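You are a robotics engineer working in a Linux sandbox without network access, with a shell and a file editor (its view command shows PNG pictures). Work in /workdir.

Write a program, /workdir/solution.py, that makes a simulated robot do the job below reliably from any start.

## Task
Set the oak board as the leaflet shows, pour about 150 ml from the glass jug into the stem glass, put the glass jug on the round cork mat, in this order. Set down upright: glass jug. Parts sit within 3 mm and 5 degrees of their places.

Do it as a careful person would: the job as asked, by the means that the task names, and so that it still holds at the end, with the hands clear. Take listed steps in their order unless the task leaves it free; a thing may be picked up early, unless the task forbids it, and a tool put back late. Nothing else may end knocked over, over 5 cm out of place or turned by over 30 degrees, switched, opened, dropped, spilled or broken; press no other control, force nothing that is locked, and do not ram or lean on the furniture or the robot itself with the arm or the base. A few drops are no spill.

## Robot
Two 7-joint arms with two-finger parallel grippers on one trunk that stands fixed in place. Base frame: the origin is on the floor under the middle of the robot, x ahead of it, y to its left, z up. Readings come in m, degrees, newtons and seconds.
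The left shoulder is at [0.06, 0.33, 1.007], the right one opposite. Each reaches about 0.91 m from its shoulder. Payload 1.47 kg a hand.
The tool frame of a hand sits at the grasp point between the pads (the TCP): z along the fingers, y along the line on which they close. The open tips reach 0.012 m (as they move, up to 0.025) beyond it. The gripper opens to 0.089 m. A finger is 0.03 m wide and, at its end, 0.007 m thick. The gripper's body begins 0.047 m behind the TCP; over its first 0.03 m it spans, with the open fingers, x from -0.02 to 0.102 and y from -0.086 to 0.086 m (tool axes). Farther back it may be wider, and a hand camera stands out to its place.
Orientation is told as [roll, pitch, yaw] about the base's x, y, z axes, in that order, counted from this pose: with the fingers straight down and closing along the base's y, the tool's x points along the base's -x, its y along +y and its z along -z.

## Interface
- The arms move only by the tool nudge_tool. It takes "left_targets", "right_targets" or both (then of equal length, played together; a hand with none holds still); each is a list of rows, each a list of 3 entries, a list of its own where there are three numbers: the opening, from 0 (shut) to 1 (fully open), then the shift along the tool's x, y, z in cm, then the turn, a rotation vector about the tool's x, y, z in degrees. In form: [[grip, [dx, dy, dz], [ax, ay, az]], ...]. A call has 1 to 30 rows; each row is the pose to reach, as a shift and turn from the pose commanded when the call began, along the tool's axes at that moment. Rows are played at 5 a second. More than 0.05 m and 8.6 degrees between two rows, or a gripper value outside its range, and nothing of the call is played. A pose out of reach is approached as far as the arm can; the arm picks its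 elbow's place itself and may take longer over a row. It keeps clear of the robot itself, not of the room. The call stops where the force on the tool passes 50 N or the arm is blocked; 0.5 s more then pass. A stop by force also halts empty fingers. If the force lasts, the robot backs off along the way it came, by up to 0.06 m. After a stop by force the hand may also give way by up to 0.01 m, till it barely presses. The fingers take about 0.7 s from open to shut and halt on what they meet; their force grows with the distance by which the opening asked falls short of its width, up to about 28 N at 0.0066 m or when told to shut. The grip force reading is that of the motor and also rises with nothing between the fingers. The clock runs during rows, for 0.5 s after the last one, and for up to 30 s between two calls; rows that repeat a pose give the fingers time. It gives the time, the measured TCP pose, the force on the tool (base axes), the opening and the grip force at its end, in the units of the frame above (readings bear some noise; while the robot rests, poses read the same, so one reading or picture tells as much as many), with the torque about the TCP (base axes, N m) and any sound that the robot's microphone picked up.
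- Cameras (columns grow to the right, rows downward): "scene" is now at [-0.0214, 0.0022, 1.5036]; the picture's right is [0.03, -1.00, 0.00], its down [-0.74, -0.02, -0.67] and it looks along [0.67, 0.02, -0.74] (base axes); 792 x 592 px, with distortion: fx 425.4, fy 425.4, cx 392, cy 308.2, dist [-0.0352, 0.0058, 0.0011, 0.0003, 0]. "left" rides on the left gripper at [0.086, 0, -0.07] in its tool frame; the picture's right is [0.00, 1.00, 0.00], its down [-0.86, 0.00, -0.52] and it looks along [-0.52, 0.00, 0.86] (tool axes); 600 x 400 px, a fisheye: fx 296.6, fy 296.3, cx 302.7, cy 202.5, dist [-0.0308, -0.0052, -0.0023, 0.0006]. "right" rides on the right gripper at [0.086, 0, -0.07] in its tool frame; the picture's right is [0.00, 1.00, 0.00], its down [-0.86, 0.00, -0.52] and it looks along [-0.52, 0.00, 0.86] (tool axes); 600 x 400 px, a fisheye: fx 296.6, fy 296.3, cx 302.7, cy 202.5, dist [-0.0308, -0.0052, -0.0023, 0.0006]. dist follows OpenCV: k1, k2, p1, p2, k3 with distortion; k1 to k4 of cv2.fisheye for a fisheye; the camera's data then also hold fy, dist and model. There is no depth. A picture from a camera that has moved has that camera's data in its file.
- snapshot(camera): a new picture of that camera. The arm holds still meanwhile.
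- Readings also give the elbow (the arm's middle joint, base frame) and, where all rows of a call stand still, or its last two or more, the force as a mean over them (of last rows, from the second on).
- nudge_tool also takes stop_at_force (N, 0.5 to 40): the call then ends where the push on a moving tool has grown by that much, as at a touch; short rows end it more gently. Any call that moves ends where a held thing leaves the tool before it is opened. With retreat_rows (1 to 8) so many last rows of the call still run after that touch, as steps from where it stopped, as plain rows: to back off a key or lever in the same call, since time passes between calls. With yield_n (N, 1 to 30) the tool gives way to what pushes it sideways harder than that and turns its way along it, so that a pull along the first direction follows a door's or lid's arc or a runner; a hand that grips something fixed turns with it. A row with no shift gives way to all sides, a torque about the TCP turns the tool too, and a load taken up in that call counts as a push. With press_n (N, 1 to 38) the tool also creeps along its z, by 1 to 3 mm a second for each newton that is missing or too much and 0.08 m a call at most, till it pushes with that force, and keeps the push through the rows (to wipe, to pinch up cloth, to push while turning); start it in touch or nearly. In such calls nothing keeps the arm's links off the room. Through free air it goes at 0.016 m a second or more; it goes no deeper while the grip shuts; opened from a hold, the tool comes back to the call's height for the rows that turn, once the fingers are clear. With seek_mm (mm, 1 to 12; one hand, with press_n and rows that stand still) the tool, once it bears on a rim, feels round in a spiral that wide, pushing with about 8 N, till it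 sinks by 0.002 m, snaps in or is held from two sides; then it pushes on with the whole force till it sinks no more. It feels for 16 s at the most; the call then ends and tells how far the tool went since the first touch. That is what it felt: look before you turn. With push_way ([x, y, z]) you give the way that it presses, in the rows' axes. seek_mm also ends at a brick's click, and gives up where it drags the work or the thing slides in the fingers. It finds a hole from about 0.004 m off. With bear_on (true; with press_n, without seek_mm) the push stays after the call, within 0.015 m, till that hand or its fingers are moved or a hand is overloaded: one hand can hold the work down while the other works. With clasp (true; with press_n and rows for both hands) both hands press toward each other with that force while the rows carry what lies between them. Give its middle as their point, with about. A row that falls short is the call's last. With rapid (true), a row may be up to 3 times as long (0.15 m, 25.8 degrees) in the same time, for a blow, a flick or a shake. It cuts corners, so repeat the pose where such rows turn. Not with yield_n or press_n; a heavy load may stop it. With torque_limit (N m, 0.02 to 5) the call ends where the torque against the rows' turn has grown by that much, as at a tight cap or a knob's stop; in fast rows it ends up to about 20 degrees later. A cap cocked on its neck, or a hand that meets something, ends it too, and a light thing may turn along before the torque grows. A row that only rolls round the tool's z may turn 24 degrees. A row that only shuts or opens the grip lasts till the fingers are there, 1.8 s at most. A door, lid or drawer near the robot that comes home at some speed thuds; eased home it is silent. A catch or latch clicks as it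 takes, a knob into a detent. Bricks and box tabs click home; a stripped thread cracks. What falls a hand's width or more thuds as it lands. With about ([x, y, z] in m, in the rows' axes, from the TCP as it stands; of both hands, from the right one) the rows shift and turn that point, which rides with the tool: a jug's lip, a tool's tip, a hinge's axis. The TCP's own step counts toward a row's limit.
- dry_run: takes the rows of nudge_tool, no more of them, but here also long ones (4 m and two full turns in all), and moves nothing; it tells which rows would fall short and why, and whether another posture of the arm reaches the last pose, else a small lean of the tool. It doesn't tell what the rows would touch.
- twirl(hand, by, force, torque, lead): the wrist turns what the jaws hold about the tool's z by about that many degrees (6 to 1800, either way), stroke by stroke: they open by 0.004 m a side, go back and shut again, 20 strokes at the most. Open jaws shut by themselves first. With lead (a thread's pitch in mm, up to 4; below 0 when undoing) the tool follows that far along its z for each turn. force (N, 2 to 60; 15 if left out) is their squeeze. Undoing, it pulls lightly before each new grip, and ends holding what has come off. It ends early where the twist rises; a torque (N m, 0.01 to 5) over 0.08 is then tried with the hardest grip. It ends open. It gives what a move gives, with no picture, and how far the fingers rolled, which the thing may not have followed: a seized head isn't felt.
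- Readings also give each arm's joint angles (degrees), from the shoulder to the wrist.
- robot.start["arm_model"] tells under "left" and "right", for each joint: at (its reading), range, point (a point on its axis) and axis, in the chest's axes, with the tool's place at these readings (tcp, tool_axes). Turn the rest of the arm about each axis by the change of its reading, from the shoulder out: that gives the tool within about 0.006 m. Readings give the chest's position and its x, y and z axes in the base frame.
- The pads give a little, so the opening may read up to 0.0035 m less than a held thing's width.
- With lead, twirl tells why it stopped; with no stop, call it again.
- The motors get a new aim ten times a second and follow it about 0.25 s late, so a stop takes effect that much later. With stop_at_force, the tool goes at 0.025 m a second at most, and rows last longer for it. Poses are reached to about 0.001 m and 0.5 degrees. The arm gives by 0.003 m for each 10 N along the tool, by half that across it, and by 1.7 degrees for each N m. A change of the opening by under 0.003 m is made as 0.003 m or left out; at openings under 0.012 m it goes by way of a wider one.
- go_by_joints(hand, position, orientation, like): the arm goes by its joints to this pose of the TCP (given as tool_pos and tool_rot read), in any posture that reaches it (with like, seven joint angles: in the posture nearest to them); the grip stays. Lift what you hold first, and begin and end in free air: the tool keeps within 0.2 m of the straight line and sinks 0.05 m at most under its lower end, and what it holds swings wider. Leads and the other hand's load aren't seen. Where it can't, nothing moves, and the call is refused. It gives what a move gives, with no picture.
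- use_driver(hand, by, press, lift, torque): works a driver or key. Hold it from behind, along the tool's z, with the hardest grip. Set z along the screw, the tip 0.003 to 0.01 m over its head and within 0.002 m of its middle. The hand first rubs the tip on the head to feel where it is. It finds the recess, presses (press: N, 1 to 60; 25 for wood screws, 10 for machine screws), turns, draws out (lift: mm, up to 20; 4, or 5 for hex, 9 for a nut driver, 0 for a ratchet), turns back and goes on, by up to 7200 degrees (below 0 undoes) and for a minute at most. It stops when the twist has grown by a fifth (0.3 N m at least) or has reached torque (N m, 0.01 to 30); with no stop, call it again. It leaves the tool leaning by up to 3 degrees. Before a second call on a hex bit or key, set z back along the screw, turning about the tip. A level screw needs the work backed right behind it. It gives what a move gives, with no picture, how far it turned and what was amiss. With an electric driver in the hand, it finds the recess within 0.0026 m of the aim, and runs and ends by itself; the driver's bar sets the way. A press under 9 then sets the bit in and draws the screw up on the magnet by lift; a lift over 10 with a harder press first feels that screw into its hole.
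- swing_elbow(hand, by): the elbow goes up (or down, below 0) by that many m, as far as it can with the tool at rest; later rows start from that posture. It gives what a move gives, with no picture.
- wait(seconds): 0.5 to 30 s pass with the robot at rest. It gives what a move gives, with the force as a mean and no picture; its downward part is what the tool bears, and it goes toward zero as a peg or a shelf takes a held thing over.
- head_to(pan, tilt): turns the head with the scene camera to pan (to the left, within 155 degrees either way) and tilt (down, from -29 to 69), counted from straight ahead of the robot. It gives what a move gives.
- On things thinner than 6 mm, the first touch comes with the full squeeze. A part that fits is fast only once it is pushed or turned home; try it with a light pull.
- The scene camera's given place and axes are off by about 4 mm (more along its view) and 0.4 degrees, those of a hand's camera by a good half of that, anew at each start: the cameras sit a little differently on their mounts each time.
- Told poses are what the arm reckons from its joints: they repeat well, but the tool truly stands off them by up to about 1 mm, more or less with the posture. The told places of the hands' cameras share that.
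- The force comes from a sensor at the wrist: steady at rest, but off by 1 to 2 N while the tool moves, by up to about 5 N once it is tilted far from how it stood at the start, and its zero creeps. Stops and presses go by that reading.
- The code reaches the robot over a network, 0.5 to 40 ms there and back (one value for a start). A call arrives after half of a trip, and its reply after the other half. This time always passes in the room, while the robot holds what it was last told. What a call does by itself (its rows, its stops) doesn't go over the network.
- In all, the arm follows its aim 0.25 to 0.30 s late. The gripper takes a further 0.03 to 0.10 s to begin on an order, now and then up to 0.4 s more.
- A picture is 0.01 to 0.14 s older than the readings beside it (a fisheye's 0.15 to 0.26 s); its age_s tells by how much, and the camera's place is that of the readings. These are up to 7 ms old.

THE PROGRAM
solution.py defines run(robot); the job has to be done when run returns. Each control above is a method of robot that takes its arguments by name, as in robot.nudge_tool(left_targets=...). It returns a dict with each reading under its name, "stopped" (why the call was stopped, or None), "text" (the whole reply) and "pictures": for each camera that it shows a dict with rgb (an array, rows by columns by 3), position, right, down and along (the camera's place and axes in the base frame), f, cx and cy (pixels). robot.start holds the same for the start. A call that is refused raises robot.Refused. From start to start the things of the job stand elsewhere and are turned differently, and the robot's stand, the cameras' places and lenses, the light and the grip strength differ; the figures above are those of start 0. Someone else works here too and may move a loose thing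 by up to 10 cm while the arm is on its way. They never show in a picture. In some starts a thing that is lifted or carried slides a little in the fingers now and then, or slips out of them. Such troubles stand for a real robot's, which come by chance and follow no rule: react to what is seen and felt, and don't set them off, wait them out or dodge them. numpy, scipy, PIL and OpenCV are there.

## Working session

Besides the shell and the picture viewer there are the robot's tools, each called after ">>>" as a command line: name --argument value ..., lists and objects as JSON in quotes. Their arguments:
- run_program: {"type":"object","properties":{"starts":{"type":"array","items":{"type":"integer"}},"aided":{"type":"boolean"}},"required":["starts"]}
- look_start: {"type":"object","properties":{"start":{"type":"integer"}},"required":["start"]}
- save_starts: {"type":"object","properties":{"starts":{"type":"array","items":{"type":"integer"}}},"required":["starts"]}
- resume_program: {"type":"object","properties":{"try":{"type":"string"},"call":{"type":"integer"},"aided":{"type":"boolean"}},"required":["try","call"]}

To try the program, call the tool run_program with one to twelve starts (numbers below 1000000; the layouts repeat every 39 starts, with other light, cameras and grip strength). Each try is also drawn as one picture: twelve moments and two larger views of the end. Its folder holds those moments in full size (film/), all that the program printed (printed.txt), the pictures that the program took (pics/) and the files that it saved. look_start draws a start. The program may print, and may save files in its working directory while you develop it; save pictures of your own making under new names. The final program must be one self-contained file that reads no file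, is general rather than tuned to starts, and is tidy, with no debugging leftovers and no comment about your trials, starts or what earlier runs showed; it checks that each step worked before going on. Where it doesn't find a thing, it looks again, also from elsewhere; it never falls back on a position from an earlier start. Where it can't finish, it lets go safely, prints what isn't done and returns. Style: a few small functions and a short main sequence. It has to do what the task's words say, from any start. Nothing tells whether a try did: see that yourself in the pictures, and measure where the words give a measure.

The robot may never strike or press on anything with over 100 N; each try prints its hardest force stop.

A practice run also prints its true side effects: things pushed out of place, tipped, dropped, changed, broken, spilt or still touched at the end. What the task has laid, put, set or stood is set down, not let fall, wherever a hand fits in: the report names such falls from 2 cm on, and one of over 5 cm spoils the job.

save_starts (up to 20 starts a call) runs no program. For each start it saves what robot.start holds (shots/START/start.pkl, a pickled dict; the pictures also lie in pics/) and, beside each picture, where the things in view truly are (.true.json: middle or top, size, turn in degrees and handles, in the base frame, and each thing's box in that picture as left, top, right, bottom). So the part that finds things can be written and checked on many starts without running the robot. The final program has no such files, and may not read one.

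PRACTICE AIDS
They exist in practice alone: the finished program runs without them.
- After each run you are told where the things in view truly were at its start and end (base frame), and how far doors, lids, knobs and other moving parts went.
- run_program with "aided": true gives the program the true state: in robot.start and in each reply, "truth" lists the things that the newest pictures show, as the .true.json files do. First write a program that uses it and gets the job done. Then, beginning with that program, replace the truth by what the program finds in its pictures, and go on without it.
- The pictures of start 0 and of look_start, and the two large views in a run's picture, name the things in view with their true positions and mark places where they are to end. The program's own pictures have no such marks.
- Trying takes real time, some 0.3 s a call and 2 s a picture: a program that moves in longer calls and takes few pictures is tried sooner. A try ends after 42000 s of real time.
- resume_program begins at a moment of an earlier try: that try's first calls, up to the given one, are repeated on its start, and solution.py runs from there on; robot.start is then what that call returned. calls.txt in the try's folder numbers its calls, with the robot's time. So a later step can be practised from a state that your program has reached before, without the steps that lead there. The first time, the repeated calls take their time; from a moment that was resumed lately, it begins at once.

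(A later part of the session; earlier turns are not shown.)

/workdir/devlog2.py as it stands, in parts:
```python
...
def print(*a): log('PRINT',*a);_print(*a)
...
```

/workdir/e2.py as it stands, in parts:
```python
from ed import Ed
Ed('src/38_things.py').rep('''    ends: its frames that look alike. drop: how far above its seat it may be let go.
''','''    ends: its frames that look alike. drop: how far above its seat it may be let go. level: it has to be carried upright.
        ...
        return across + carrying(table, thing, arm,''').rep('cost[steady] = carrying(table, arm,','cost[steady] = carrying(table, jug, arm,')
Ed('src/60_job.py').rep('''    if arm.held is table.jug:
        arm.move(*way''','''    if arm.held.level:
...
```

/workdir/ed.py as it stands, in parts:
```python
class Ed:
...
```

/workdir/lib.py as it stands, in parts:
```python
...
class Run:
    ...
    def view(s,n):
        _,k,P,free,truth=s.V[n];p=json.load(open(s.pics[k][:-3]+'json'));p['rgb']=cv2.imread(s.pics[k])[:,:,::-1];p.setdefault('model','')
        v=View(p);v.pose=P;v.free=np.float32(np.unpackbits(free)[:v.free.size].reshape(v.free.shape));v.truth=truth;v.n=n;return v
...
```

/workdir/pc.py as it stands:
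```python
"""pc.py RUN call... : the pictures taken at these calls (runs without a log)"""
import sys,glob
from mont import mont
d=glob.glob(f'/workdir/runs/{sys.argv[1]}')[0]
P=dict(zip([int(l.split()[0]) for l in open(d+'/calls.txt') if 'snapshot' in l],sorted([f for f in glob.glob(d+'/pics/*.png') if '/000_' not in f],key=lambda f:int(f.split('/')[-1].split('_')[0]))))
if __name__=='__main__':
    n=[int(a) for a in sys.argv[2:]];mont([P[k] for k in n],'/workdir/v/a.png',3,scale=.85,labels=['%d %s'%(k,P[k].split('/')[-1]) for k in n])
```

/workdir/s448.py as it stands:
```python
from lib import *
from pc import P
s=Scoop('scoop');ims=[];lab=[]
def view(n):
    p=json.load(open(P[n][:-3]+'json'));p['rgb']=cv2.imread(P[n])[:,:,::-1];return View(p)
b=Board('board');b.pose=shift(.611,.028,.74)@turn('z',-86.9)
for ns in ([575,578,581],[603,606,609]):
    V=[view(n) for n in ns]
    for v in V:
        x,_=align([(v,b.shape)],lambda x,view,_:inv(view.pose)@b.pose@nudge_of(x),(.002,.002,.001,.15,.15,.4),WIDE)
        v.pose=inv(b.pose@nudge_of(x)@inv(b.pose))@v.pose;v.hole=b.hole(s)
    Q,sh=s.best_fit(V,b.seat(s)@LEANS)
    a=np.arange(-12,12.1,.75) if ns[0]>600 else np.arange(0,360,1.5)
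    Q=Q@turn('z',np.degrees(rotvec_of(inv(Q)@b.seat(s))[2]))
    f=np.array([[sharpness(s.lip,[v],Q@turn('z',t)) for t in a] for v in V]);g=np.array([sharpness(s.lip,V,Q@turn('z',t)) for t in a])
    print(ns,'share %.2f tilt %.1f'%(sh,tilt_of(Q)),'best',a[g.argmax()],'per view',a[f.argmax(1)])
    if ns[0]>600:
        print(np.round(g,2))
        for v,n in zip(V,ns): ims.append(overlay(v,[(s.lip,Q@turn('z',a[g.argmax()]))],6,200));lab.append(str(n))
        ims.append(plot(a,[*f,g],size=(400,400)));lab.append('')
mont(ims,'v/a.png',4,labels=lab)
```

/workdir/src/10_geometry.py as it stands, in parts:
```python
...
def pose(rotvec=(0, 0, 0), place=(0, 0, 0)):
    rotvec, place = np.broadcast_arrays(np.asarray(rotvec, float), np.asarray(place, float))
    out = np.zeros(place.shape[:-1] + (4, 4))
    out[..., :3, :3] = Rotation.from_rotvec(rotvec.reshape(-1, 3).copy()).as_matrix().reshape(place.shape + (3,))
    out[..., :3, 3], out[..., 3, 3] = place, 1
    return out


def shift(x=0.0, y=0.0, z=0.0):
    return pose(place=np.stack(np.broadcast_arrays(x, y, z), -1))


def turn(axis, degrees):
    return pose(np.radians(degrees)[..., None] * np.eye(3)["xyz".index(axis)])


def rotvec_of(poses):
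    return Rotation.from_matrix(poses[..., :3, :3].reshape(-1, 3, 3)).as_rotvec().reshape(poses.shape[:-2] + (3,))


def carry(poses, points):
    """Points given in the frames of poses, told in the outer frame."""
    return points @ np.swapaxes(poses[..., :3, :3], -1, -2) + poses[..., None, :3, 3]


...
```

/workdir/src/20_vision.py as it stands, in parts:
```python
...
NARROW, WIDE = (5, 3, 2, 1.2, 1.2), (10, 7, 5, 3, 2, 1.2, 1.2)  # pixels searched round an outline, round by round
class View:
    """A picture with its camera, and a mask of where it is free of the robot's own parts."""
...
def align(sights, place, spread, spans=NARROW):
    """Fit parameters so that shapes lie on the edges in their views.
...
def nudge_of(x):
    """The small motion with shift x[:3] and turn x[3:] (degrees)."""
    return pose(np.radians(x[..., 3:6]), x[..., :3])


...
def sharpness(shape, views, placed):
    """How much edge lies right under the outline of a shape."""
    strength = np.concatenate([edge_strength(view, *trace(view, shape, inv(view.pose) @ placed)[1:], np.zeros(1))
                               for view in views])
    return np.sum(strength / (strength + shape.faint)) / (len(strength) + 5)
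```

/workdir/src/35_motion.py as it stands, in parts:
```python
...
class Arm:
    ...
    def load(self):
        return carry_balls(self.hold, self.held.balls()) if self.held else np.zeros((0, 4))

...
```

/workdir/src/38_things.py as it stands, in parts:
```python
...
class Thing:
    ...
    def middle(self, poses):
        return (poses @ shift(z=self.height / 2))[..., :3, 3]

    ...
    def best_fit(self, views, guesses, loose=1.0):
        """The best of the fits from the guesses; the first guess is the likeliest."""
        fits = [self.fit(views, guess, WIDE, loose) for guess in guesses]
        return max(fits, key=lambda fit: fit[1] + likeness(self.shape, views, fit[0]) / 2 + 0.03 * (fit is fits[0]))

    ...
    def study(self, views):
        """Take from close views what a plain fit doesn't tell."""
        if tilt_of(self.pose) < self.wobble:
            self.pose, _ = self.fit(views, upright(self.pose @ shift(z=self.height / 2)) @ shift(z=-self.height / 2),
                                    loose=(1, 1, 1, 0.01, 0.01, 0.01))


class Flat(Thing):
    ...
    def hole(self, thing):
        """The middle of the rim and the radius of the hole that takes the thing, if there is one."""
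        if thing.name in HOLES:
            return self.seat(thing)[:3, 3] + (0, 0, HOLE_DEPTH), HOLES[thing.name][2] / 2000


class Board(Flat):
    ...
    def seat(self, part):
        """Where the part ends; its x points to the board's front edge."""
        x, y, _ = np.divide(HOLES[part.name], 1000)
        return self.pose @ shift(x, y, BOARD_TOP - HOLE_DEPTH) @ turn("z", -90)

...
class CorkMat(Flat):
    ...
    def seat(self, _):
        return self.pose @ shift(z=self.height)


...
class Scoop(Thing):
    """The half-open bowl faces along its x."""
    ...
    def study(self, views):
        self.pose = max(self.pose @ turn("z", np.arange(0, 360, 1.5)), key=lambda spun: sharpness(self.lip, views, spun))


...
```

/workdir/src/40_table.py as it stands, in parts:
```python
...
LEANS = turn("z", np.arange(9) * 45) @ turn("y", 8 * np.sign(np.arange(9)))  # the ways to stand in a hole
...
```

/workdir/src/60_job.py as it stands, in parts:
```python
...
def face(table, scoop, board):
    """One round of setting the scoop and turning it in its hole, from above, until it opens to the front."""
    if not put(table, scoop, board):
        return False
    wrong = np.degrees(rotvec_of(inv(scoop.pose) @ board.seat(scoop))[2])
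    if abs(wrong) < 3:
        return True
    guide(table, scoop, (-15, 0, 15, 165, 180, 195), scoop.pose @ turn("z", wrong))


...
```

View /workdir/v/a.png

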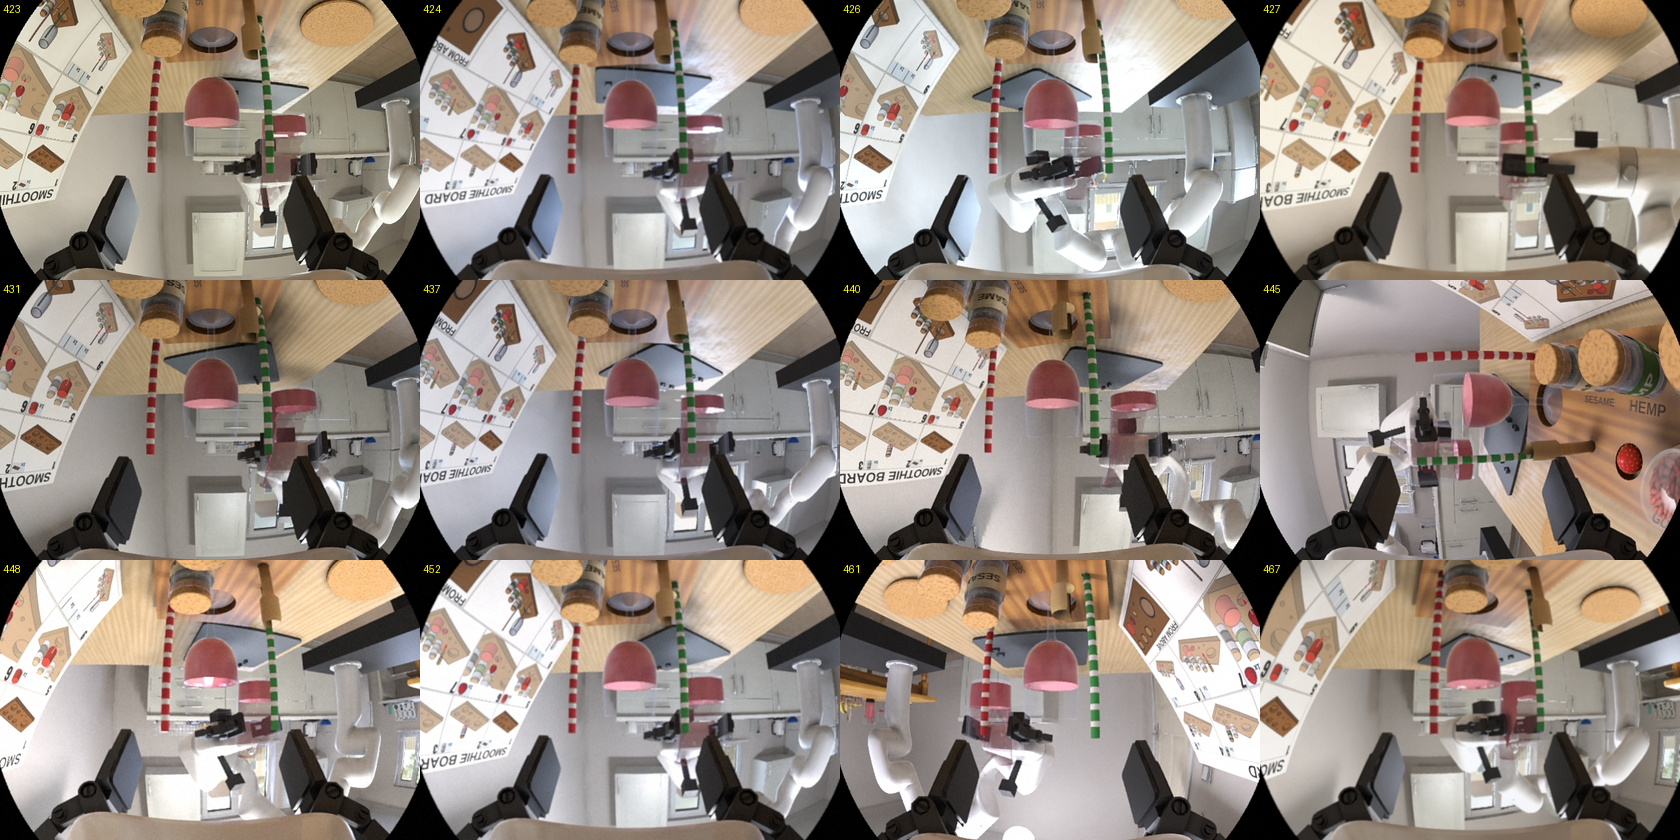

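```bash
cd /workdir && sed -i 's/\[575,578,581\]/[k for k in P if 570<k<581][:3]/' s448.py && python3 s448.py 053_start448
```

```text
[574, 577, 580] share 0.63 tilt 0.3 best 76.5 per view [159.   72.   79.5]
[603, 606, 609] share 0.64 tilt 0.6 best -3.0 per view [-6.75 -3.75  0.  ]
[0.51 0.52 0.52 0.53 0.53 0.54 0.54 0.54 0.53 0.53 0.52 0.53 0.54 0.54 0.53 0.53 0.52 0.52 0.51 0.51 0.5  0.49 0.48 0.47 0.45 0.44 0.43 0.43 0.42 0.42 0.42 0.42 0.41]
```

View /workdir/v/a.png

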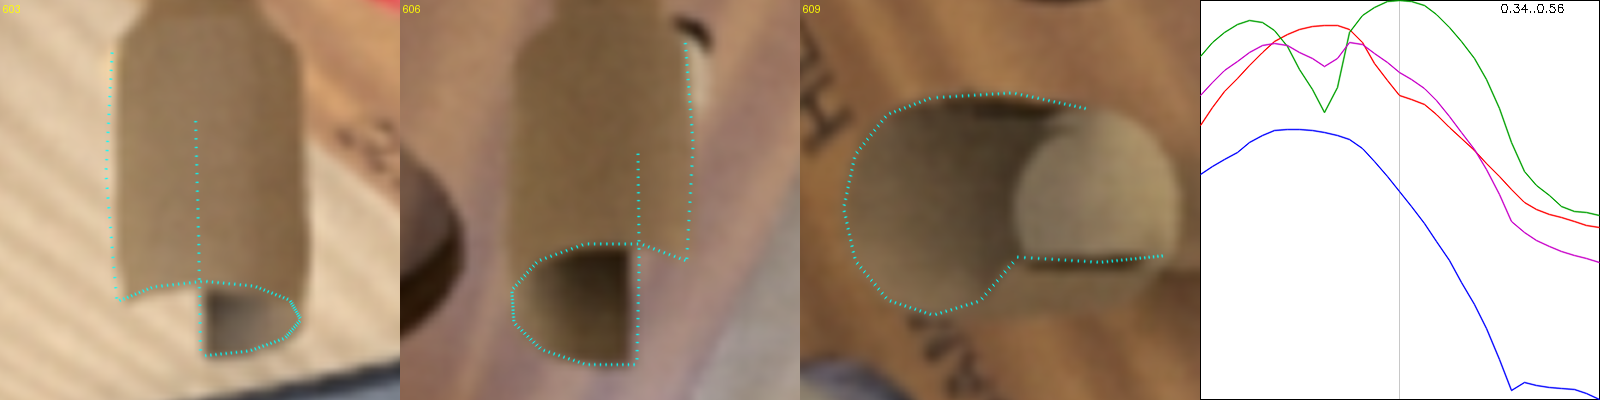

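```bash
cd /workdir && cat > spin.py <<'E'
from lib import *
T={'050_start382':(657,111,-85,-1.6,-87),'050_start401':(735,120,-89,1.0,-88),'050_start403':(605,36,-91,.5,-91),'050_start404':(668,-27,-80,1.2,-79),'050_start409':(611,28,-87,1.1,-86),'050_start410':(617,122,-94,1.8,-92),
'050_start413':(684,-12,-88,-.3,-88),'050_start414':(607,23,-85,-1.2,-86),'050_start415':(670,70,-90,2.8,-87),'050_start417':(727,121,-86,.8,-85),'050_start418':(560,10,-90,0,-90),'050_start420':(672,-96,-84,-.8,-85),
'053_start423':(710,6,-88,-1.2,-89),'053_start424':(664,3,-86,.8,-85),'053_start426':(497,-13,-90,-.2,-90),'053_start427':(735,104,-89,-1.1,-90),'053_start431':(731,51,-89,2.5,-86),'053_start437':(698,15,-92,-1,-93),
'053_start440':(735,120,-89,1.7,-87),'053_start445':(670,-82,-94,.1,-94),'053_start448':(611,28,-87,-5.1,-92),'053_start452':(684,-12,-88,-2.2,-90),'053_start461':(631,-79,91,.2,91),'053_start467':(635,77,-93,.4,-93)}
s=Scoop('scoop');out=[];a=np.arange(-40,40.1,.5)
for r,(x,y,_,true,sy) in T.items():
    d='runs/'+r;b=Board('board');b.pose=shift(x/1000,y/1000,.74)@turn('z',sy-true);m=s.middle(b.seat(s))
    F=sorted([f for f in glob.glob(d+'/pics/*.png') if '/000_' not in f and 'scene' not in f],key=lambda f:int(f.split('/')[-1].split('_')[0]))
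    J=[json.load(open(f[:-3]+'json')) for f in F]
    def at(p):
        R=np.eye(4);R[:3,:3]=np.transpose([p['right'],p['down'],p['along']]);R[:3,3]=p['position'];q=carry(inv(R@turn('x',6)),m[None])[0]
        return np.hypot(*q[:2])<.008
    ok=[at(p) for p in J];i=max(i for i in range(len(J)-2) if all(ok[i:i+3]))
    V=[View(dict(J[k],rgb=cv2.imread(F[k])[:,:,::-1])) for k in range(i,i+3)]
    for v in V:
        for sp in (WIDE,NARROW[1:]):
            e,_=align([(v,b.shape)],lambda x,view,_:inv(view.pose)@b.pose@nudge_of(x),(.002,.002,.001,.15,.15,.4),sp)
            v.pose=inv(b.pose@nudge_of(e)@inv(b.pose))@v.pose
        v.hole=b.hole(s)
    Q,sh=s.best_fit(V,b.seat(s)@LEANS);Q=Q@turn('z',np.degrees(rotvec_of(inv(Q)@b.seat(s))[2]))
    g=np.array([sharpness(s.lip,V,Q@turn('z',t)) for t in a]);out.append((r,true,g))
pickle.dump(out,open('/tmp/spin.pkl','wb'))
E
python3 spin.py && cat > spin2.py <<'E'
import pickle,numpy as np
from scipy.ndimage import gaussian_filter1d as gf
np.set_printoptions(precision=1,suppress=True,linewidth=200)
O=pickle.load(open('/tmp/spin.pkl','rb'));a=np.arange(-40,40.1,.5);t=np.array([o[1] for o in O])
def rep(n,f): e=np.array([f(o[2]) for o in O])-t;print('%-12s mean %.2f sd %.2f max %.1f'%(n,e.mean(),e.std(),abs(e).max()),e if n in('argmax','gauss 4') else '')
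rep('argmax',lambda g:a[g.argmax()])
for s in (1,2,3,4,6,8): rep('gauss %d'%s,lambda g:a[gf(g,2*s).argmax()])
E
python3 spin2.py; sed -n 1,14p src/20_vision.py; grep -n "import" src/10_geometry.py
```

```text
argmax       mean -0.51 sd 1.10 max 2.8 [-0.4 -2.5  0.5 -0.2 -0.6  0.2 -0.2  0.7 -0.8 -0.8  0.   0.3 -1.8 -2.8 -0.8 -0.4 -2.   0.5 -1.2 -1.1  2.6 -0.3 -0.7 -0.4]
gauss 1      mean -0.70 sd 0.86 max 2.5 
gauss 2      mean -0.61 sd 0.76 max 2.5 
gauss 3      mean -0.55 sd 0.73 max 2.5 
gauss 4      mean -0.40 sd 0.79 max 2.5 [-0.4 -2.5 -1.  -0.2 -0.6  0.2 -0.2  1.2 -1.3 -0.3  0.   0.3 -0.3 -1.3 -0.8  0.1 -1.   1.  -1.2 -0.6  0.6 -0.8 -0.7  0.1]
gauss 6      mean -0.22 sd 0.81 max 2.0 
gauss 8      mean -0.01 sd 1.04 max 2.0 


# ---------------------------------------------------------------- seeing

NARROW, WIDE = (5, 3, 2, 1.2, 1.2), (10, 7, 5, 3, 2, 1.2, 1.2)  # pixels searched round an outline, round by round


class View:
    """A picture with its camera, and a mask of where it is free of the robot's own parts."""

    def __init__(self, picture):
        axes = np.column_stack([picture["right"], picture["down"], picture["along"]])
        self.pose = pose(Rotation.from_matrix(axes).as_rotvec(), picture["position"])
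        self.focal, self.centre = np.array([picture["f"], picture["fy"]]), np.array([picture["cx"], picture["cy"]])
5:from collections import namedtuple
6:from copy import copy
7:from functools import partial
8:from itertools import product
10:import cv2
11:import numpy as np
12:from numpy.linalg import inv, norm
13:from scipy.spatial import cKDTree
14:from scipy.spatial.transform import Rotation
```

```bash
cd /workdir && cp -r src src_bak11 && python3 - <<'E'
from ed import Ed
Ed('src/10_geometry.py').rep("from scipy.spatial import cKDTree\n","from scipy.ndimage import gaussian_filter1d\nfrom scipy.spatial import cKDTree\n")
Ed('src/38_things.py').rep("""        self.pose = max(self.pose @ turn("z", np.arange(0, 360, 1.5)), key=lambda spun: sharpness(self.lip, views, spun))
""","""        \"\"\"The lip shows over a span of turns, of which the middle counts.\"\"\"
        spun = self.pose @ turn("z", np.arange(360))
        self.pose = spun[np.argmax(gaussian_filter1d([sharpness(self.lip, views, way) for way in spun], 4, mode="wrap"))]
""")
Ed('src/60_job.py').rep("    if abs(wrong) < 3:\n","    if abs(wrong) < 2:\n")
E
cat > s448b.py <<'E'
from lib import *
from pc import P
s=Scoop('scoop')
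def view(n):
    p=json.load(open(P[n][:-3]+'json'));p['rgb']=cv2.imread(P[n])[:,:,::-1];return View(p)
b=Board('board');b.pose=shift(.611,.028,.74)@turn('z',-86.9)
for ns in ([574,577,580],[603,606,609]):
    V=[view(n) for n in ns]
    for v in V:
        x,_=align([(v,b.shape)],lambda x,view,_:inv(view.pose)@b.pose@nudge_of(x),(.002,.002,.001,.15,.15,.4),WIDE)
        v.pose=inv(b.pose@nudge_of(x)@inv(b.pose))@v.pose;v.hole=b.hole(s)
    s.pose,_=s.best_fit(V,b.seat(s)@LEANS);t0=time.time();s.study(V)
    print(np.degrees(rotvec_of(inv(b.seat(s))@s.pose)[2]).round(1),'%.1fs'%(time.time()-t0))
E
python3 s448b.py 053_start448; python3 t.py 19 32 2>&1 | cut -c1-200; ./build.sh && cp solution.py final_054.py && diff final_053.py solution.py
```

```text
76.0 0.4s
-5.0 0.4s
19 [1028s 168p cpu 234] ses:r2.0 hem:r1.2 chi:r1.2 goj:r1.2 str(64):r4.0 str:r3.8 sco:r1.8 gla:l3.4 red:l3.7 gre:l2.1 jug(62):l2.8* jug:l4.0 
32 [1048s 167p cpu 256] ses:r1.2 hem:r1.2 chi:r1.2 goj:r1.7 str:r3.8 sco:r1.4 gla(52):l1.4 gla:r1.3 red:l2.6 gre:l2.9 jug(62):r1.5 jug:r3.2 
1673 solution.py
12a13
> from scipy.ndimage import gaussian_filter1d
906c907,909
<         self.pose = max(self.pose @ turn("z", np.arange(0, 360, 1.5)), key=lambda spun: sharpness(self.lip, views, spun))
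---
>         """The lip shows over a span of turns, of which the middle counts."""
>         spun = self.pose @ turn("z", np.arange(360))
>         self.pose = spun[np.argmax(gaussian_filter1d([sharpness(self.lip, views, way) for way in spun], 4, mode="wrap"))]
1556c1559
<     if abs(wrong) < 3:
---
>     if abs(wrong) < 2:
```

>>> run_program --starts '[468,469,471,473,474,475,478,482,487,489,490,497]'

```text
start 468: the program ran to its end; ended at 2103 s after 1325 calls; force stops 0; side effects: none; picture: runs/054_start468/film.png
truly, at the start (base frame, m): oak board middle [0.729, 0.115, 0.752], turned -98.0 degrees; stem glass middle [0.669, 0.39, 0.833], turned 175.0 degrees; jar of sesame seeds middle [0.567, -0.343, 0.79], turned -106.0 degrees; jar of hemp seeds middle [0.63, -0.267, 0.79], turned -75.0 degrees; jar of chia seeds middle [0.745, -0.366, 0.79], turned 89.0 degrees; covered dish of goji berries middle [0.484, -0.123, 0.762], turned 6.0 degrees; garnish strawberry middle [0.654, -0.356, 0.761], turned 39.0 degrees; wooden seed scoop middle [0.582, -0.218, 0.762], turned 82.0 degrees; red paper straw middle [0.743, 0.545, 0.759], turned -95.0 degrees; green paper straw middle [0.739, 0.505, 0.759], turned -95.0 degrees; glass jug middle [0.803, 0.378, 0.808], turned -95.0 degrees; round cork mat top [0.533, 0.054, 0.748], turned -101.0 degrees
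truly, at the end (base frame, m): oak board middle [0.729, 0.115, 0.752], turned -98.0 degrees; stem glass middle [0.742, 0.215, 0.835], turned 179.0 degrees; jar of sesame seeds middle [0.768, 0.11, 0.792], turned 170.0 degrees; jar of hemp seeds middle [0.76, 0.048, 0.792], turned -134.0 degrees; jar of chia seeds middle [0.751, -0.013, 0.792], turned 150.0 degrees; covered dish of goji berries middle [0.68, 0.009, 0.772], turned 148.0 degrees; garnish strawberry middle [0.685, 0.07, 0.763], turned -46.0 degrees; wooden seed scoop middle [0.692, 0.124, 0.796], turned -95.0 degrees; red paper straw middle [0.791, 0.152, 0.845], turned -30.0 degrees; green paper straw middle [0.68, 0.166, 0.845], turned -26.0 degrees; glass jug middle [0.529, 0.073, 0.808], turned 15.0 degrees; round cork mat top [0.533, 0.054, 0.748], turned -101.0 degrees
Trouble: the glass is no longer where it was
151 ml are in the glass.
Done.

start 469: the program ran to its end; ended at 1935 s after 1260 calls; force stops 0; side effects: none; picture: runs/054_start469/film.png
truly, at the start (base frame, m): oak board middle [0.782, -0.016, 0.752], turned -98.0 degrees; stem glass middle [0.588, 0.41, 0.833], turned 98.0 degrees; jar of sesame seeds middle [0.643, -0.469, 0.79], turned -151.0 degrees; jar of hemp seeds middle [0.727, -0.281, 0.79], turned 57.0 degrees; jar of chia seeds middle [0.558, -0.456, 0.79], turned -143.0 degrees; covered dish of goji berries middle [0.724, -0.362, 0.77], turned -54.0 degrees; garnish strawberry middle [0.632, -0.365, 0.761], turned 155.0 degrees; wooden seed scoop middle [0.564, -0.336, 0.762], turned 85.0 degrees; red paper straw middle [0.755, 0.373, 0.759], turned -172.0 degrees; green paper straw middle [0.716, 0.367, 0.759], turned -172.0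 degrees; glass jug middle [0.606, 0.276, 0.808], turned -172.0 degrees; round cork mat top [0.585, 0.0, 0.748], turned -98.0 degrees
truly, at the end (base frame, m): oak board middle [0.782, -0.016, 0.752], turned -98.0 degrees; stem glass middle [0.796, 0.083, 0.835], turned 141.0 degrees; jar of sesame seeds middle [0.821, -0.022, 0.792], turned 9.0 degrees; jar of hemp seeds middle [0.813, -0.084, 0.792], turned 32.0 degrees; jar of chia seeds middle [0.803, -0.146, 0.792], turned 73.0 degrees; covered dish of goji berries middle [0.732, -0.122, 0.772], turned -23.0 degrees; garnish strawberry middle [0.737, -0.06, 0.763], turned 28.0 degrees; wooden seed scoop middle [0.744, -0.006, 0.796], turned -98.0 degrees; red paper straw middle [0.843, 0.02, 0.845], turned 33.0 degrees; green paper straw middle [0.733, 0.035, 0.845], turned -16.0 degrees; glass jug middle [0.58, 0.019, 0.808], turned 14.0 degrees; round cork mat top [0.585, 0.0, 0.748], turned -98.0 degrees; dark grey board middle [0.652, -0.37, 0.749], turned -94.0 degrees; dark grey board middle [0.655, 0.359, 0.749], turned 98.0 degrees
Trouble: the red straw did not come along
Trouble: no way to the top of the red straw
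152 ml are in the glass.
Done.

start 471: the program ran to its end; ended at 2261 s after 1512 calls; force stops 0; side effects: none; picture: runs/054_start471/film.png
truly, at the start (base frame, m): oak board middle [0.61, 0.017, 0.752], turned -86.0 degrees; stem glass middle [0.487, 0.282, 0.833], turned -169.0 degrees; jar of sesame seeds middle [0.415, -0.408, 0.79], turned 178.0 degrees; jar of hemp seeds middle [0.581, -0.207, 0.79], turned 61.0 degrees; jar of chia seeds middle [0.473, -0.49, 0.76], turned -4.0 degrees; covered dish of goji berries middle [0.604, -0.304, 0.77], turned 23.0 degrees; garnish strawberry middle [0.485, -0.288, 0.761], turned -129.0 degrees; wooden seed scoop middle [0.422, -0.27, 0.762], turned 81.0 degrees; red paper straw middle [0.515, 0.452, 0.759], turned -79.0 degrees; green paper straw middle [0.523, 0.412, 0.759], turned -79.0 degrees; glass jug middle [0.619, 0.308, 0.808], turned -79.0 degrees; round cork mat top [0.431, 0.0, 0.748], turned -97.0 degrees
truly, at the end (base frame, m): oak board middle [0.61, 0.017, 0.752], turned -86.0 degrees; stem glass middle [0.603, 0.116, 0.835], turned 131.0 degrees; jar of sesame seeds middle [0.65, 0.019, 0.792], turned 150.0 degrees; jar of hemp seeds middle [0.655, -0.043, 0.792], turned 168.0 degrees; jar of chia seeds middle [0.66, -0.104, 0.792], turned -170.0 degrees; covered dish of goji berries middle [0.583, -0.097, 0.772], turned -97.0 degrees; garnish strawberry middle [0.576, -0.036, 0.763], turned -79.0 degrees; wooden seed scoop middle [0.572, 0.018, 0.796], turned -87.0 degrees; red paper straw middle [0.663, 0.065, 0.845], turned -115.0 degrees; green paper straw middle [0.551, 0.056, 0.845], turned -22.0 degrees; glass jug middle [0.415, 0.009, 0.808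], turned 61.0 degrees; round cork mat top [0.431, 0.0, 0.748], turned -97.0 degrees; dark grey board middle [0.535, 0.353, 0.749], turned -169.0 degrees; dark grey board middle [0.508, -0.31, 0.749], turned -97.0 degrees
Trouble: the goji dish is no longer where it was
Trouble: the fingers did not find the green straw
Trouble: the fingers did not find the green straw
Trouble: the fingers did not find the green straw
152 ml are in the glass.
Done.

start 473: the program ran to its end; ended at 1688 s after 1149 calls; force stops 0; side effects: none; picture: runs/054_start473/film.png
truly, at the start (base frame, m): oak board middle [0.665, -0.064, 0.752], turned -88.0 degrees; stem glass middle [0.633, 0.412, 0.833], turned 43.0 degrees; jar of sesame seeds middle [0.556, -0.501, 0.79], turned 127.0 degrees; jar of hemp seeds middle [0.484, -0.471, 0.79], turned 0.0 degrees; jar of chia seeds middle [0.654, -0.333, 0.79], turned 26.0 degrees; covered dish of goji berries middle [0.574, -0.39, 0.77], turned -123.0 degrees; garnish strawberry middle [0.53, -0.268, 0.757], turned -75.0 degrees; wooden seed scoop middle [0.48, -0.372, 0.762], turned 89.0 degrees; red paper straw middle [0.699, 0.253, 0.759], turned 133.0 degrees; green paper straw middle [0.672, 0.283, 0.759], turned 133.0 degrees; glass jug middle [0.535, 0.32, 0.808], turned 133.0 degrees; round cork mat top [0.48, -0.044, 0.748], turned -88.0 degrees
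truly, at the end (base frame, m): oak board middle [0.665, -0.064, 0.752], turned -88.0 degrees; stem glass middle [0.662, 0.036, 0.835], turned 16.0 degrees; jar of sesame seeds middle [0.705, -0.062, 0.792], turned -49.0 degrees; jar of hemp seeds middle [0.708, -0.125, 0.792], turned -64.0 degrees; jar of chia seeds middle [0.71, -0.187, 0.792], turned -143.0 degrees; covered dish of goji berries middle [0.634, -0.177, 0.772], turned 49.0 degrees; garnish strawberry middle [0.63, -0.113, 0.763], turned -127.0 degrees; wooden seed scoop middle [0.627, -0.061, 0.796], turned -89.0 degrees; red paper straw middle [0.72, -0.018, 0.845], turned -66.0 degrees; green paper straw middle [0.608, -0.021, 0.845], turned -30.0 degrees; glass jug middle [0.463, -0.035, 0.808], turned 61.0 degrees; round cork mat top [0.48, -0.044, 0.748], turned -88.0 degrees; dark grey board middle [0.57, -0.4, 0.749], turned -90.0 degrees; dark grey board middle [0.63, 0.327, 0.749], turned 43.0 degrees
Trouble: the scoop is no longer where it was
149 ml are in the glass.
Done.

start 474: the program ran to its end; ended at 1617 s after 1066 calls; force stops 0; side effects: none; picture: runs/054_start474/film.png
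truly, at the start (base frame, m): oak board middle [0.676, -0.007, 0.752], turned -91.0 degrees; stem glass middle [0.511, 0.392, 0.833], turned 127.0 degrees; jar of sesame seeds middle [0.655, -0.377, 0.79], turned 158.0 degrees; jar of hemp seeds middle [0.581, -0.399, 0.79], turned 148.0 degrees; jar of chia seeds middle [0.659, -0.291, 0.79], turned 26.0 degrees; covered dish of goji berries middle [0.533, -0.278, 0.77], turned -160.0 degrees; garnish strawberry middle [0.437, -0.201, 0.761], turned -112.0 degrees; wooden seed scoop middle [0.471, -0.284, 0.762], turned 89.0 degrees; red paper straw middle [0.675, 0.442, 0.759], turned -143.0 degrees; green paper straw middle [0.643, 0.418, 0.759], turned -143.0 degrees; glass jug middle [0.592, 0.285, 0.808], turned -143.0 degrees; round cork mat top [0.488, -0.02, 0.748], turned -60.0 degrees
truly, at the end (base frame, m): oak board middle [0.676, -0.007, 0.752], turned -91.0 degrees; stem glass middle [0.677, 0.093, 0.835], turned 96.0 degrees; jar of sesame seeds middle [0.715, -0.009, 0.792], turned 64.0 degrees; jar of hemp seeds middle [0.715, -0.07, 0.792], turned 50.0 degrees; jar of chia seeds middle [0.713, -0.133, 0.792], turned -18.0 degrees; covered dish of goji berries middle [0.639, -0.119, 0.772], turned 78.0 degrees; garnish strawberry middle [0.637, -0.055, 0.763], turned -162.0 degrees; wooden seed scoop middle [0.638, -0.002, 0.796], turned -90.0 degrees; red paper straw middle [0.733, 0.035, 0.845], turned -19.0 degrees; green paper straw middle [0.621, 0.038, 0.845], turned 6.0 degrees; glass jug middle [0.471, -0.01, 0.808], turned 60.0 degrees; round cork mat top [0.488, -0.02, 0.748], turned -60.0 degrees; dark grey board middle [0.595, 0.381, 0.749], turned 127.0 degrees; dark grey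 board middle [0.561, -0.311, 0.749], turned -89.0 degrees
150 ml are in the glass.
Done.

start 475: the program ran to its end; ended at 1881 s after 1238 calls; force stops 0; side effects: none; picture: runs/054_start475/film.png
truly, at the start (base frame, m): oak board middle [0.774, -0.039, 0.752], turned -90.0 degrees; stem glass middle [0.624, 0.328, 0.833], turned 150.0 degrees; jar of sesame seeds middle [0.586, -0.159, 0.76], turned -3.0 degrees; jar of hemp seeds middle [0.755, -0.312, 0.79], turned -141.0 degrees; jar of chia seeds middle [0.696, -0.465, 0.79], turned -88.0 degrees; covered dish of goji berries middle [0.577, -0.461, 0.77], turned 170.0 degrees; garnish strawberry middle [0.697, -0.384, 0.761], turned -52.0 degrees; wooden seed scoop middle [0.58, -0.322, 0.762], turned 89.0 degrees; red paper straw middle [0.755, 0.438, 0.759], turned -120.0 degrees; green paper straw middle [0.736, 0.403, 0.759], turned -120.0 degrees; glass jug middle [0.74, 0.261, 0.808], turned -120.0 degrees; round cork mat top [0.6, -0.052, 0.748], turned -87.0 degrees
truly, at the end (base frame, m): oak board middle [0.774, -0.039, 0.752], turned -90.0 degrees; stem glass middle [0.776, 0.061, 0.835], turned 149.0 degrees; jar of sesame seeds middle [0.813, -0.04, 0.792], turned -118.0 degrees; jar of hemp seeds middle [0.814, -0.102, 0.792], turned -66.0 degrees; jar of chia seeds middle [0.814, -0.163, 0.792], turned -103.0 degrees; covered dish of goji berries middle [0.74, -0.151, 0.772], turned -14.0 degrees; garnish strawberry middle [0.736, -0.088, 0.763], turned -83.0 degrees; wooden seed scoop middle [0.736, -0.035, 0.796], turned -91.0 degrees; red paper straw middle [0.831, 0.004, 0.845], turned -23.0 degrees; green paper straw middle [0.719, 0.006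, 0.845], turned -9.0 degrees; glass jug middle [0.596, -0.037, 0.808], turned 16.0 degrees; round cork mat top [0.6, -0.052, 0.748], turned -87.0 degrees; dark grey board middle [0.67, -0.35, 0.749], turned -90.0 degrees
Trouble: the scoop is no longer where it was
Trouble: the red straw did not come along
Trouble: the board was not seen in its place
Trouble: the board was not seen in its place
Trouble: the board was not seen in its place
153 ml are in the glass.
Done.

start 478: the program ran to its end; ended at 1344 s after 925 calls; force stops 0; side effects: none; picture: runs/054_start478/film.png
truly, at the start (base frame, m): oak board middle [0.642, -0.036, 0.752], turned -89.0 degrees; stem glass middle [0.713, 0.386, 0.833], turned 3.0 degrees; jar of sesame seeds middle [0.594, -0.41, 0.79], turned 103.0 degrees; jar of hemp seeds middle [0.339, -0.477, 0.76], turned 98.0 degrees; jar of chia seeds middle [0.597, -0.288, 0.79], turned 116.0 degrees; covered dish of goji berries middle [0.524, -0.309, 0.77], turned -69.0 degrees; garnish strawberry middle [0.618, -0.465, 0.761], turned -89.0 degrees; wooden seed scoop middle [0.436, -0.373, 0.762], turned 94.0 degrees; red paper straw middle [0.663, 0.221, 0.759], turned 93.0 degrees; green paper straw middle [0.661, 0.261, 0.759], turned 93.0 degrees; glass jug middle [0.579, 0.378, 0.808], turned 93.0 degrees; round cork mat top [0.441, 0.014, 0.748], turned -99.0 degrees
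truly, at the end (base frame, m): oak board middle [0.642, -0.036, 0.752], turned -89.0 degrees; stem glass middle [0.64, 0.063, 0.835], turned 18.0 degrees; jar of sesame seeds middle [0.682, -0.034, 0.792], turned -81.0 degrees; jar of hemp seeds middle [0.684, -0.097, 0.792], turned 62.0 degrees; jar of chia seeds middle [0.686, -0.16, 0.792], turned 70.0 degrees; covered dish of goji berries middle [0.612, -0.148, 0.772], turned -159.0 degrees; garnish strawberry middle [0.606, -0.088, 0.763], turned -39.0 degrees; wooden seed scoop middle [0.604, -0.033, 0.796], turned -90.0 degrees; red paper straw middle [0.698, 0.008, 0.845], turned -103.0 degrees; green paper straw middle [0.585, 0.006, 0.845], turned -36.0 degrees; glass jug middle [0.426, 0.027, 0.808], turned 48.0 degrees; round cork mat top [0.441, 0.014, 0.748], turned -99.0 degrees; dark grey board middle [0.528, -0.393, 0.749], turned -85.0 degrees; dark grey board middle [0.657, 0.322, 0.749], turned 3.0 degrees
152 ml are in the glass.
Done.

start 482: the program ran to its end; ended at 1700 s after 1114 calls; force stops 0; side effects: none; picture: runs/054_start482/film.png
truly, at the start (base frame, m): oak board middle [0.668, -0.027, 0.752], turned -80.0 degrees; stem glass middle [0.483, 0.398, 0.833], turned 89.0 degrees; jar of sesame seeds middle [0.527, -0.407, 0.79], turned 86.0 degrees; jar of hemp seeds middle [0.62, -0.29, 0.79], turned -85.0 degrees; jar of chia seeds middle [0.656, -0.385, 0.79], turned -65.0 degrees; covered dish of goji berries middle [0.547, -0.478, 0.77], turned 115.0 degrees; garnish strawberry middle [0.476, -0.544, 0.751], turned 60.0 degrees; wooden seed scoop middle [0.469, -0.36, 0.762], turned 87.0 degrees; red paper straw middle [0.642, 0.334,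 0.759], turned 179.0 degrees; green paper straw middle [0.602, 0.335, 0.759], turned 179.0 degrees; glass jug middle [0.48, 0.263, 0.808], turned 179.0 degrees; round cork mat top [0.484, -0.127, 0.748], turned -91.0 degrees
truly, at the end (base frame, m): oak board middle [0.668, -0.027, 0.752], turned -80.0 degrees; stem glass middle [0.65, 0.071, 0.835], turned 76.0 degrees; jar of sesame seeds middle [0.707, -0.021, 0.792], turned 6.0 degrees; jar of hemp seeds middle [0.719, -0.081, 0.792], turned -179.0 degrees; jar of chia seeds middle [0.728, -0.142, 0.792], turned 21.0 degrees; covered dish of goji berries middle [0.653, -0.143, 0.772], turned -78.0 degrees; garnish strawberry middle [0.638, -0.083, 0.763], turned 143.0 degrees; wooden seed scoop middle [0.63, -0.03, 0.796], turned -79.0 degrees; red paper straw middle [0.716, 0.025, 0.845], turned -13.0 degrees; green paper straw middle [0.605, 0.007, 0.845], turned -11.0 degrees; glass jug middle [0.465, -0.123, 0.808], turned 77.0 degrees; round cork mat top [0.484, -0.127, 0.748], turned -91.0 degrees; dark grey board middle [0.558, -0.391, 0.749], turned -91.0 degrees; dark grey board middle [0.541, 0.336, 0.749], turned 89.0 degrees
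153 ml are in the glass.
Done.

start 487: the program ran to its end; ended at 1784 s after 1177 calls; force stops 0; side effects: none; picture: runs/054_start487/film.png
truly, at the start (base frame, m): oak board middle [0.611, 0.028, 0.752], turned -87.0 degrees; stem glass middle [0.416, 0.296, 0.833], turned 178.0 degrees; jar of sesame seeds middle [0.668, -0.531, 0.76], turned 17.0 degrees; jar of hemp seeds middle [0.607, -0.283, 0.79], turned 77.0 degrees; jar of chia seeds middle [0.6, -0.35, 0.79], turned -90.0 degrees; covered dish of goji berries middle [0.528, -0.355, 0.77], turned 159.0 degrees; garnish strawberry middle [0.56, -0.509, 0.751], turned 157.0 degrees; wooden seed scoop middle [0.43, -0.322, 0.762], turned 89.0 degrees; red paper straw middle [0.481, 0.456, 0.759], turned -92.0 degrees; green paper straw middle [0.48, 0.416, 0.759], turned -92.0 degrees; glass jug middle [0.551, 0.293, 0.808], turned -92.0 degrees; round cork mat top [0.426, -0.016, 0.748], turned -77.0 degrees
truly, at the end (base frame, m): oak board middle [0.611, 0.028, 0.752], turned -87.0 degrees; stem glass middle [0.606, 0.128, 0.835], turned 119.0 degrees; jar of sesame seeds middle [0.651, 0.03, 0.792], turned 123.0 degrees; jar of hemp seeds middle [0.655, -0.033, 0.792], turned -84.0 degrees; jar of chia seeds middle [0.658, -0.093, 0.792], turned 153.0 degrees; covered dish of goji berries middle [0.583, -0.085, 0.772], turned -37.0 degrees; garnish strawberry middle [0.574, -0.024, 0.763], turned 17.0 degrees; wooden seed scoop middle [0.572, 0.03, 0.796], turned -89.0 degrees; red paper straw middle [0.665, 0.075, 0.845], turned -124.0 degrees; green paper straw middle [0.553, 0.068, 0.845], turned -61.0 degrees; glass jug middle [0.406, -0.009, 0.808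], turned 73.0 degrees; round cork mat top [0.426, -0.016, 0.748], turned -77.0 degrees; dark grey board middle [0.478, 0.355, 0.749], turned 178.0 degrees; dark grey board middle [0.52, -0.35, 0.749], turned -90.0 degrees
149 ml are in the glass.
Done.

start 489: the program ran to its end; ended at 2642 s after 1737 calls; force stops 0; side effects: none; picture: runs/054_start489/film.png
truly, at the start (base frame, m): oak board middle [0.778, 0.064, 0.752], turned -91.0 degrees; stem glass middle [0.59, 0.468, 0.833], turned 112.0 degrees; jar of sesame seeds middle [0.692, -0.362, 0.79], turned -129.0 degrees; jar of hemp seeds middle [0.687, -0.186, 0.79], turned 55.0 degrees; jar of chia seeds middle [0.586, -0.32, 0.79], turned -20.0 degrees; covered dish of goji berries middle [0.597, -0.126, 0.767], turned 134.0 degrees; garnish strawberry middle [0.645, -0.28, 0.761], turned -67.0 degrees; wooden seed scoop middle [0.599, -0.232, 0.762], turned 95.0 degrees; red paper straw middle [0.762, 0.473, 0.759], turned -158.0 degrees; green paper straw middle [0.725, 0.458, 0.759], turned -158.0 degrees; glass jug middle [0.641, 0.343, 0.808], turned -158.0 degrees; round cork mat top [0.581, -0.008, 0.748], turned -96.0 degrees
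truly, at the end (base frame, m): oak board middle [0.778, 0.064, 0.752], turned -91.0 degrees; stem glass middle [0.78, 0.165, 0.835], turned 123.0 degrees; jar of sesame seeds middle [0.817, 0.064, 0.792], turned 168.0 degrees; jar of hemp seeds middle [0.816, 0.002, 0.792], turned 102.0 degrees; jar of chia seeds middle [0.814, -0.06, 0.792], turned -75.0 degrees; covered dish of goji berries middle [0.741, -0.047, 0.772], turned 8.0 degrees; garnish strawberry middle [0.738, 0.016, 0.763], turned 1.0 degrees; wooden seed scoop middle [0.739, 0.069, 0.796], turned -90.0 degrees; red paper straw middle [0.835, 0.107, 0.845], turned -25.0 degrees; green paper straw middle [0.722, 0.11, 0.845], turned -12.0 degrees; glass jug middle [0.576, 0.01, 0.808], turned 13.0 degrees; round cork mat top [0.581, -0.008, 0.748], turned -96.0 degrees; dark grey board middle [0.669, 0.435, 0.749], turned 112.0 degrees
Trouble: the strawberry is no longer where it was
Trouble: the red straw did not come along
Trouble: the red straw did not come along
Trouble: the fingers did not find the green straw
146 ml are in the glass.
Done.

start 490: the program ran to its end; ended at 1820 s after 1112 calls; force stops 0; side effects: serve jug is still touched; picture: runs/054_start490/film.png
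truly, at the start (base frame, m): oak board middle [0.644, 0.099, 0.752], turned -89.0 degrees; stem glass middle [0.694, 0.412, 0.833], turned -79.0 degrees; jar of sesame seeds middle [0.398, -0.066, 0.76], turned 177.0 degrees; jar of hemp seeds middle [0.614, -0.188, 0.79], turned -155.0 degrees; jar of chia seeds middle [0.507, -0.307, 0.79], turned -13.0 degrees; covered dish of goji berries middle [0.586, -0.384, 0.767], turned -9.0 degrees; garnish strawberry middle [0.453, -0.319, 0.761], turned -94.0 degrees; wooden seed scoop middle [0.43, -0.221, 0.762], turned 89.0 degrees; red paper straw middle [0.525, 0.439, 0.759], turned 11.0 degrees; green paper straw middle [0.564, 0.447, 0.759], turned 11.0 degrees; glass jug middle [0.668, 0.544, 0.808], turned 11.0 degrees; round cork mat top [0.445, 0.12, 0.748], turned -111.0 degrees
truly, at the end (base frame, m): oak board middle [0.644, 0.099, 0.752], turned -89.0 degrees; stem glass middle [0.592, 0.284, 0.782], turned -151.0 degrees; jar of sesame seeds middle [0.683, 0.1, 0.792], turned 164.0 degrees; jar of hemp seeds middle [0.685, 0.037, 0.792], turned -92.0 degrees; jar of chia seeds middle [0.686, -0.024, 0.792], turned -105.0 degrees; covered dish of goji berries middle [0.611, -0.013, 0.772], turned 174.0 degrees; garnish strawberry middle [0.607, 0.05, 0.763], turned 134.0 degrees; wooden seed scoop middle [0.606, 0.103, 0.796], turned -89.0 degrees; red paper straw middle [0.7, 0.144, 0.845], turned -37.0 degrees; green paper straw middle [0.586, 0.142, 0.845], turned -14.0 degrees; glass jug middle [0.524, 0.232, 0.94], turned 75.0 degrees; round cork mat top [0.445, 0.12, 0.748], turned -111.0 degrees; round cork mat middle [0.445, 0.12, 0.744], turned -111.0 degrees; dark grey board middle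 [0.624, 0.459, 0.749], turned -79.0 degrees; serving leaflet middle [0.851, 0.079, 0.873], turned -89.0 degrees
Trouble: the red straw is no longer where it was
Trouble: the green straw is no longer where it was
Trouble: the glass was not seen in its place
Trouble: the glass was not seen in its place
Trouble: the glass was not seen in its place
Trouble: the glass was not seen in its place
Trouble: the glass was not seen in its place
Trouble: the glass was not seen in its place
Trouble: the glass was not seen in its place
Trouble: the glass was not seen in its place
Trouble: the glass was not seen in its place
Trouble: the glass was not seen in its place
Trouble: no place to put the jug aside
Trouble: no place to put the jug aside
Trouble: no place to put the jug aside
Trouble: no place to put the jug aside
Trouble: no place to put the jug aside
Trouble: no place to put the jug aside
Trouble: no place to put the jug aside
Trouble: no place to put the jug aside
Trouble: no place to put the jug aside
Trouble: no place to put the jug aside
Not done: pour 150 ml, put the jug on the cork mat, see that the straws still stand, clear the hands

start 497: the program ran to its end; ended at 2187 s after 1449 calls; force stops 0; side effects: none; picture: runs/054_start497/film.png
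truly, at the start (base frame, m): oak board middle [0.698, 0.018, 0.752], turned -92.0 degrees; stem glass middle [0.674, 0.438, 0.833], turned 66.0 degrees; jar of sesame seeds middle [0.602, -0.402, 0.79], turned -154.0 degrees; jar of hemp seeds middle [0.613, -0.308, 0.79], turned 174.0 degrees; jar of chia seeds middle [0.71, -0.345, 0.79], turned -88.0 degrees; covered dish of goji berries middle [0.522, -0.44, 0.77], turned -88.0 degrees; garnish strawberry middle [0.637, -0.236, 0.761], turned -8.0 degrees; wooden seed scoop middle [0.539, -0.321, 0.762], turned 90.0 degrees; red paper straw middle [0.796, 0.317, 0.759], turned 156.0 degrees; green paper straw middle [0.76, 0.334, 0.759], turned 156.0 degrees; glass jug middle [0.619, 0.316, 0.808], turned 156.0 degrees; round cork mat top [0.527, -0.006, 0.748], turned -90.0 degrees
truly, at the end (base frame, m): oak board middle [0.698, 0.018, 0.752], turned -92.0 degrees; stem glass middle [0.703, 0.118, 0.835], turned 84.0 degrees; jar of sesame seeds middle [0.738, 0.017, 0.792], turned 10.0 degrees; jar of hemp seeds middle [0.736, -0.045, 0.792], turned 114.0 degrees; jar of chia seeds middle [0.732, -0.108, 0.792], turned -6.0 degrees; covered dish of goji berries middle [0.659, -0.092, 0.772], turned 89.0 degrees; garnish strawberry middle [0.657, -0.029, 0.763], turned 52.0 degrees; wooden seed scoop middle [0.66, 0.023, 0.796], turned -93.0 degrees; red paper straw middle [0.755, 0.06, 0.845], turned 26.0 degrees; green paper straw middle [0.643, 0.063, 0.845], turned -66.0 degrees; glass jug middle [0.507, 0.0, 0.808], turned 75.0 degrees; round cork mat top [0.527, -0.006, 0.748], turned -90.0 degrees; dark grey board middle [0.63, -0.347, 0.749], turned -88.0 degrees
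Trouble: the fingers did not find the green straw
150 ml are in the glass.
Done.
```

```bash
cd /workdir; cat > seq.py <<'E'
import sys,glob
d=glob.glob(f'/workdir/runs/{sys.argv[1]}')[0]
L=[l.split() for l in open(d+'/calls.txt')]
s=''.join({'snapshot':'S','wait':'.','nudge_tool':'n','go_by_joints':'J','head_to':'h'}[l[3]] for l in L)
for i in range(int(sys.argv[2]),min(len(s),int(sys.argv[3])),100): print(i+1,'(%ss)'%L[i][1],' '.join(s[k:k+10] for k in range(i,i+100,10)))
E
python3 seq.py 054_start490 500 1200
```

```text
501 (828.9s) .Snn...nnn nn.Sn.Sn.S n.n.nn.n.n .n...nnnnJ .SJ.SJ.SJ. SJJ.SJJ.SJ .nn.SnnJ.S J.SJ.SJ.SJ .SJJ.SJ.Sn J.SJ.SJ.SJ
601 (996.2s) .SJ.SJ.SJ. SJJ.nn.Snn ...nSnJJJ. n.Sn.Sn.Sn .J.SSSJ.nJ .n.Sn.Sn.S n.J.SSSn.S Sn.SSn.n.S Sn.SSJ.n.n ...nnnnJ.S
701 (1139.4s) J.SJ.SJJ.n n.Snn...nn ...nnnnJ.S JJ.SJ.SJ.S JJ.SJJ.SJ. nn.Snn...n SnJ.n.Sn.S n.Sn.J.SSS n.SSn.SSn. n.SSn.SSJ.
801 (1289.1s) n.n...nnnn J.SJ.SJ.SJ .nn.Snn... nn...nn... nn...nn... nn...nnnnJ .SJ.SJ.SJ. SJ.SJ.SJ.n n.Snn...nn nnnn.Sn.Sn
901 (1480.2s) .Sn.nn.n.. .nnnnJ.SJ. SJ.SJJ.nn. Snn...nnnn J.SJ.SJ.SJ .SJ.SJ.SJ. SnJ.SJ.SJ. SJ.SJ.SJJ. SJ.SJ.SJ.S J.SJ.SJJ.S
1001 (1652.0s) JJJ.SJ.SJ. SJ.SJ.SJ.S J.SJ.SJ.SJ J.SJ.SJ.SJ .SJ.SJ.SJ. SJ.SJ.SJ.S J.SJ.SJJ.S J.SJ.SJ.SJ .SJ.SJ.SJ. SJ.SJ.SJ.S
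1101 (1805.7s) J.SJ.SJ.SJ .S        
```

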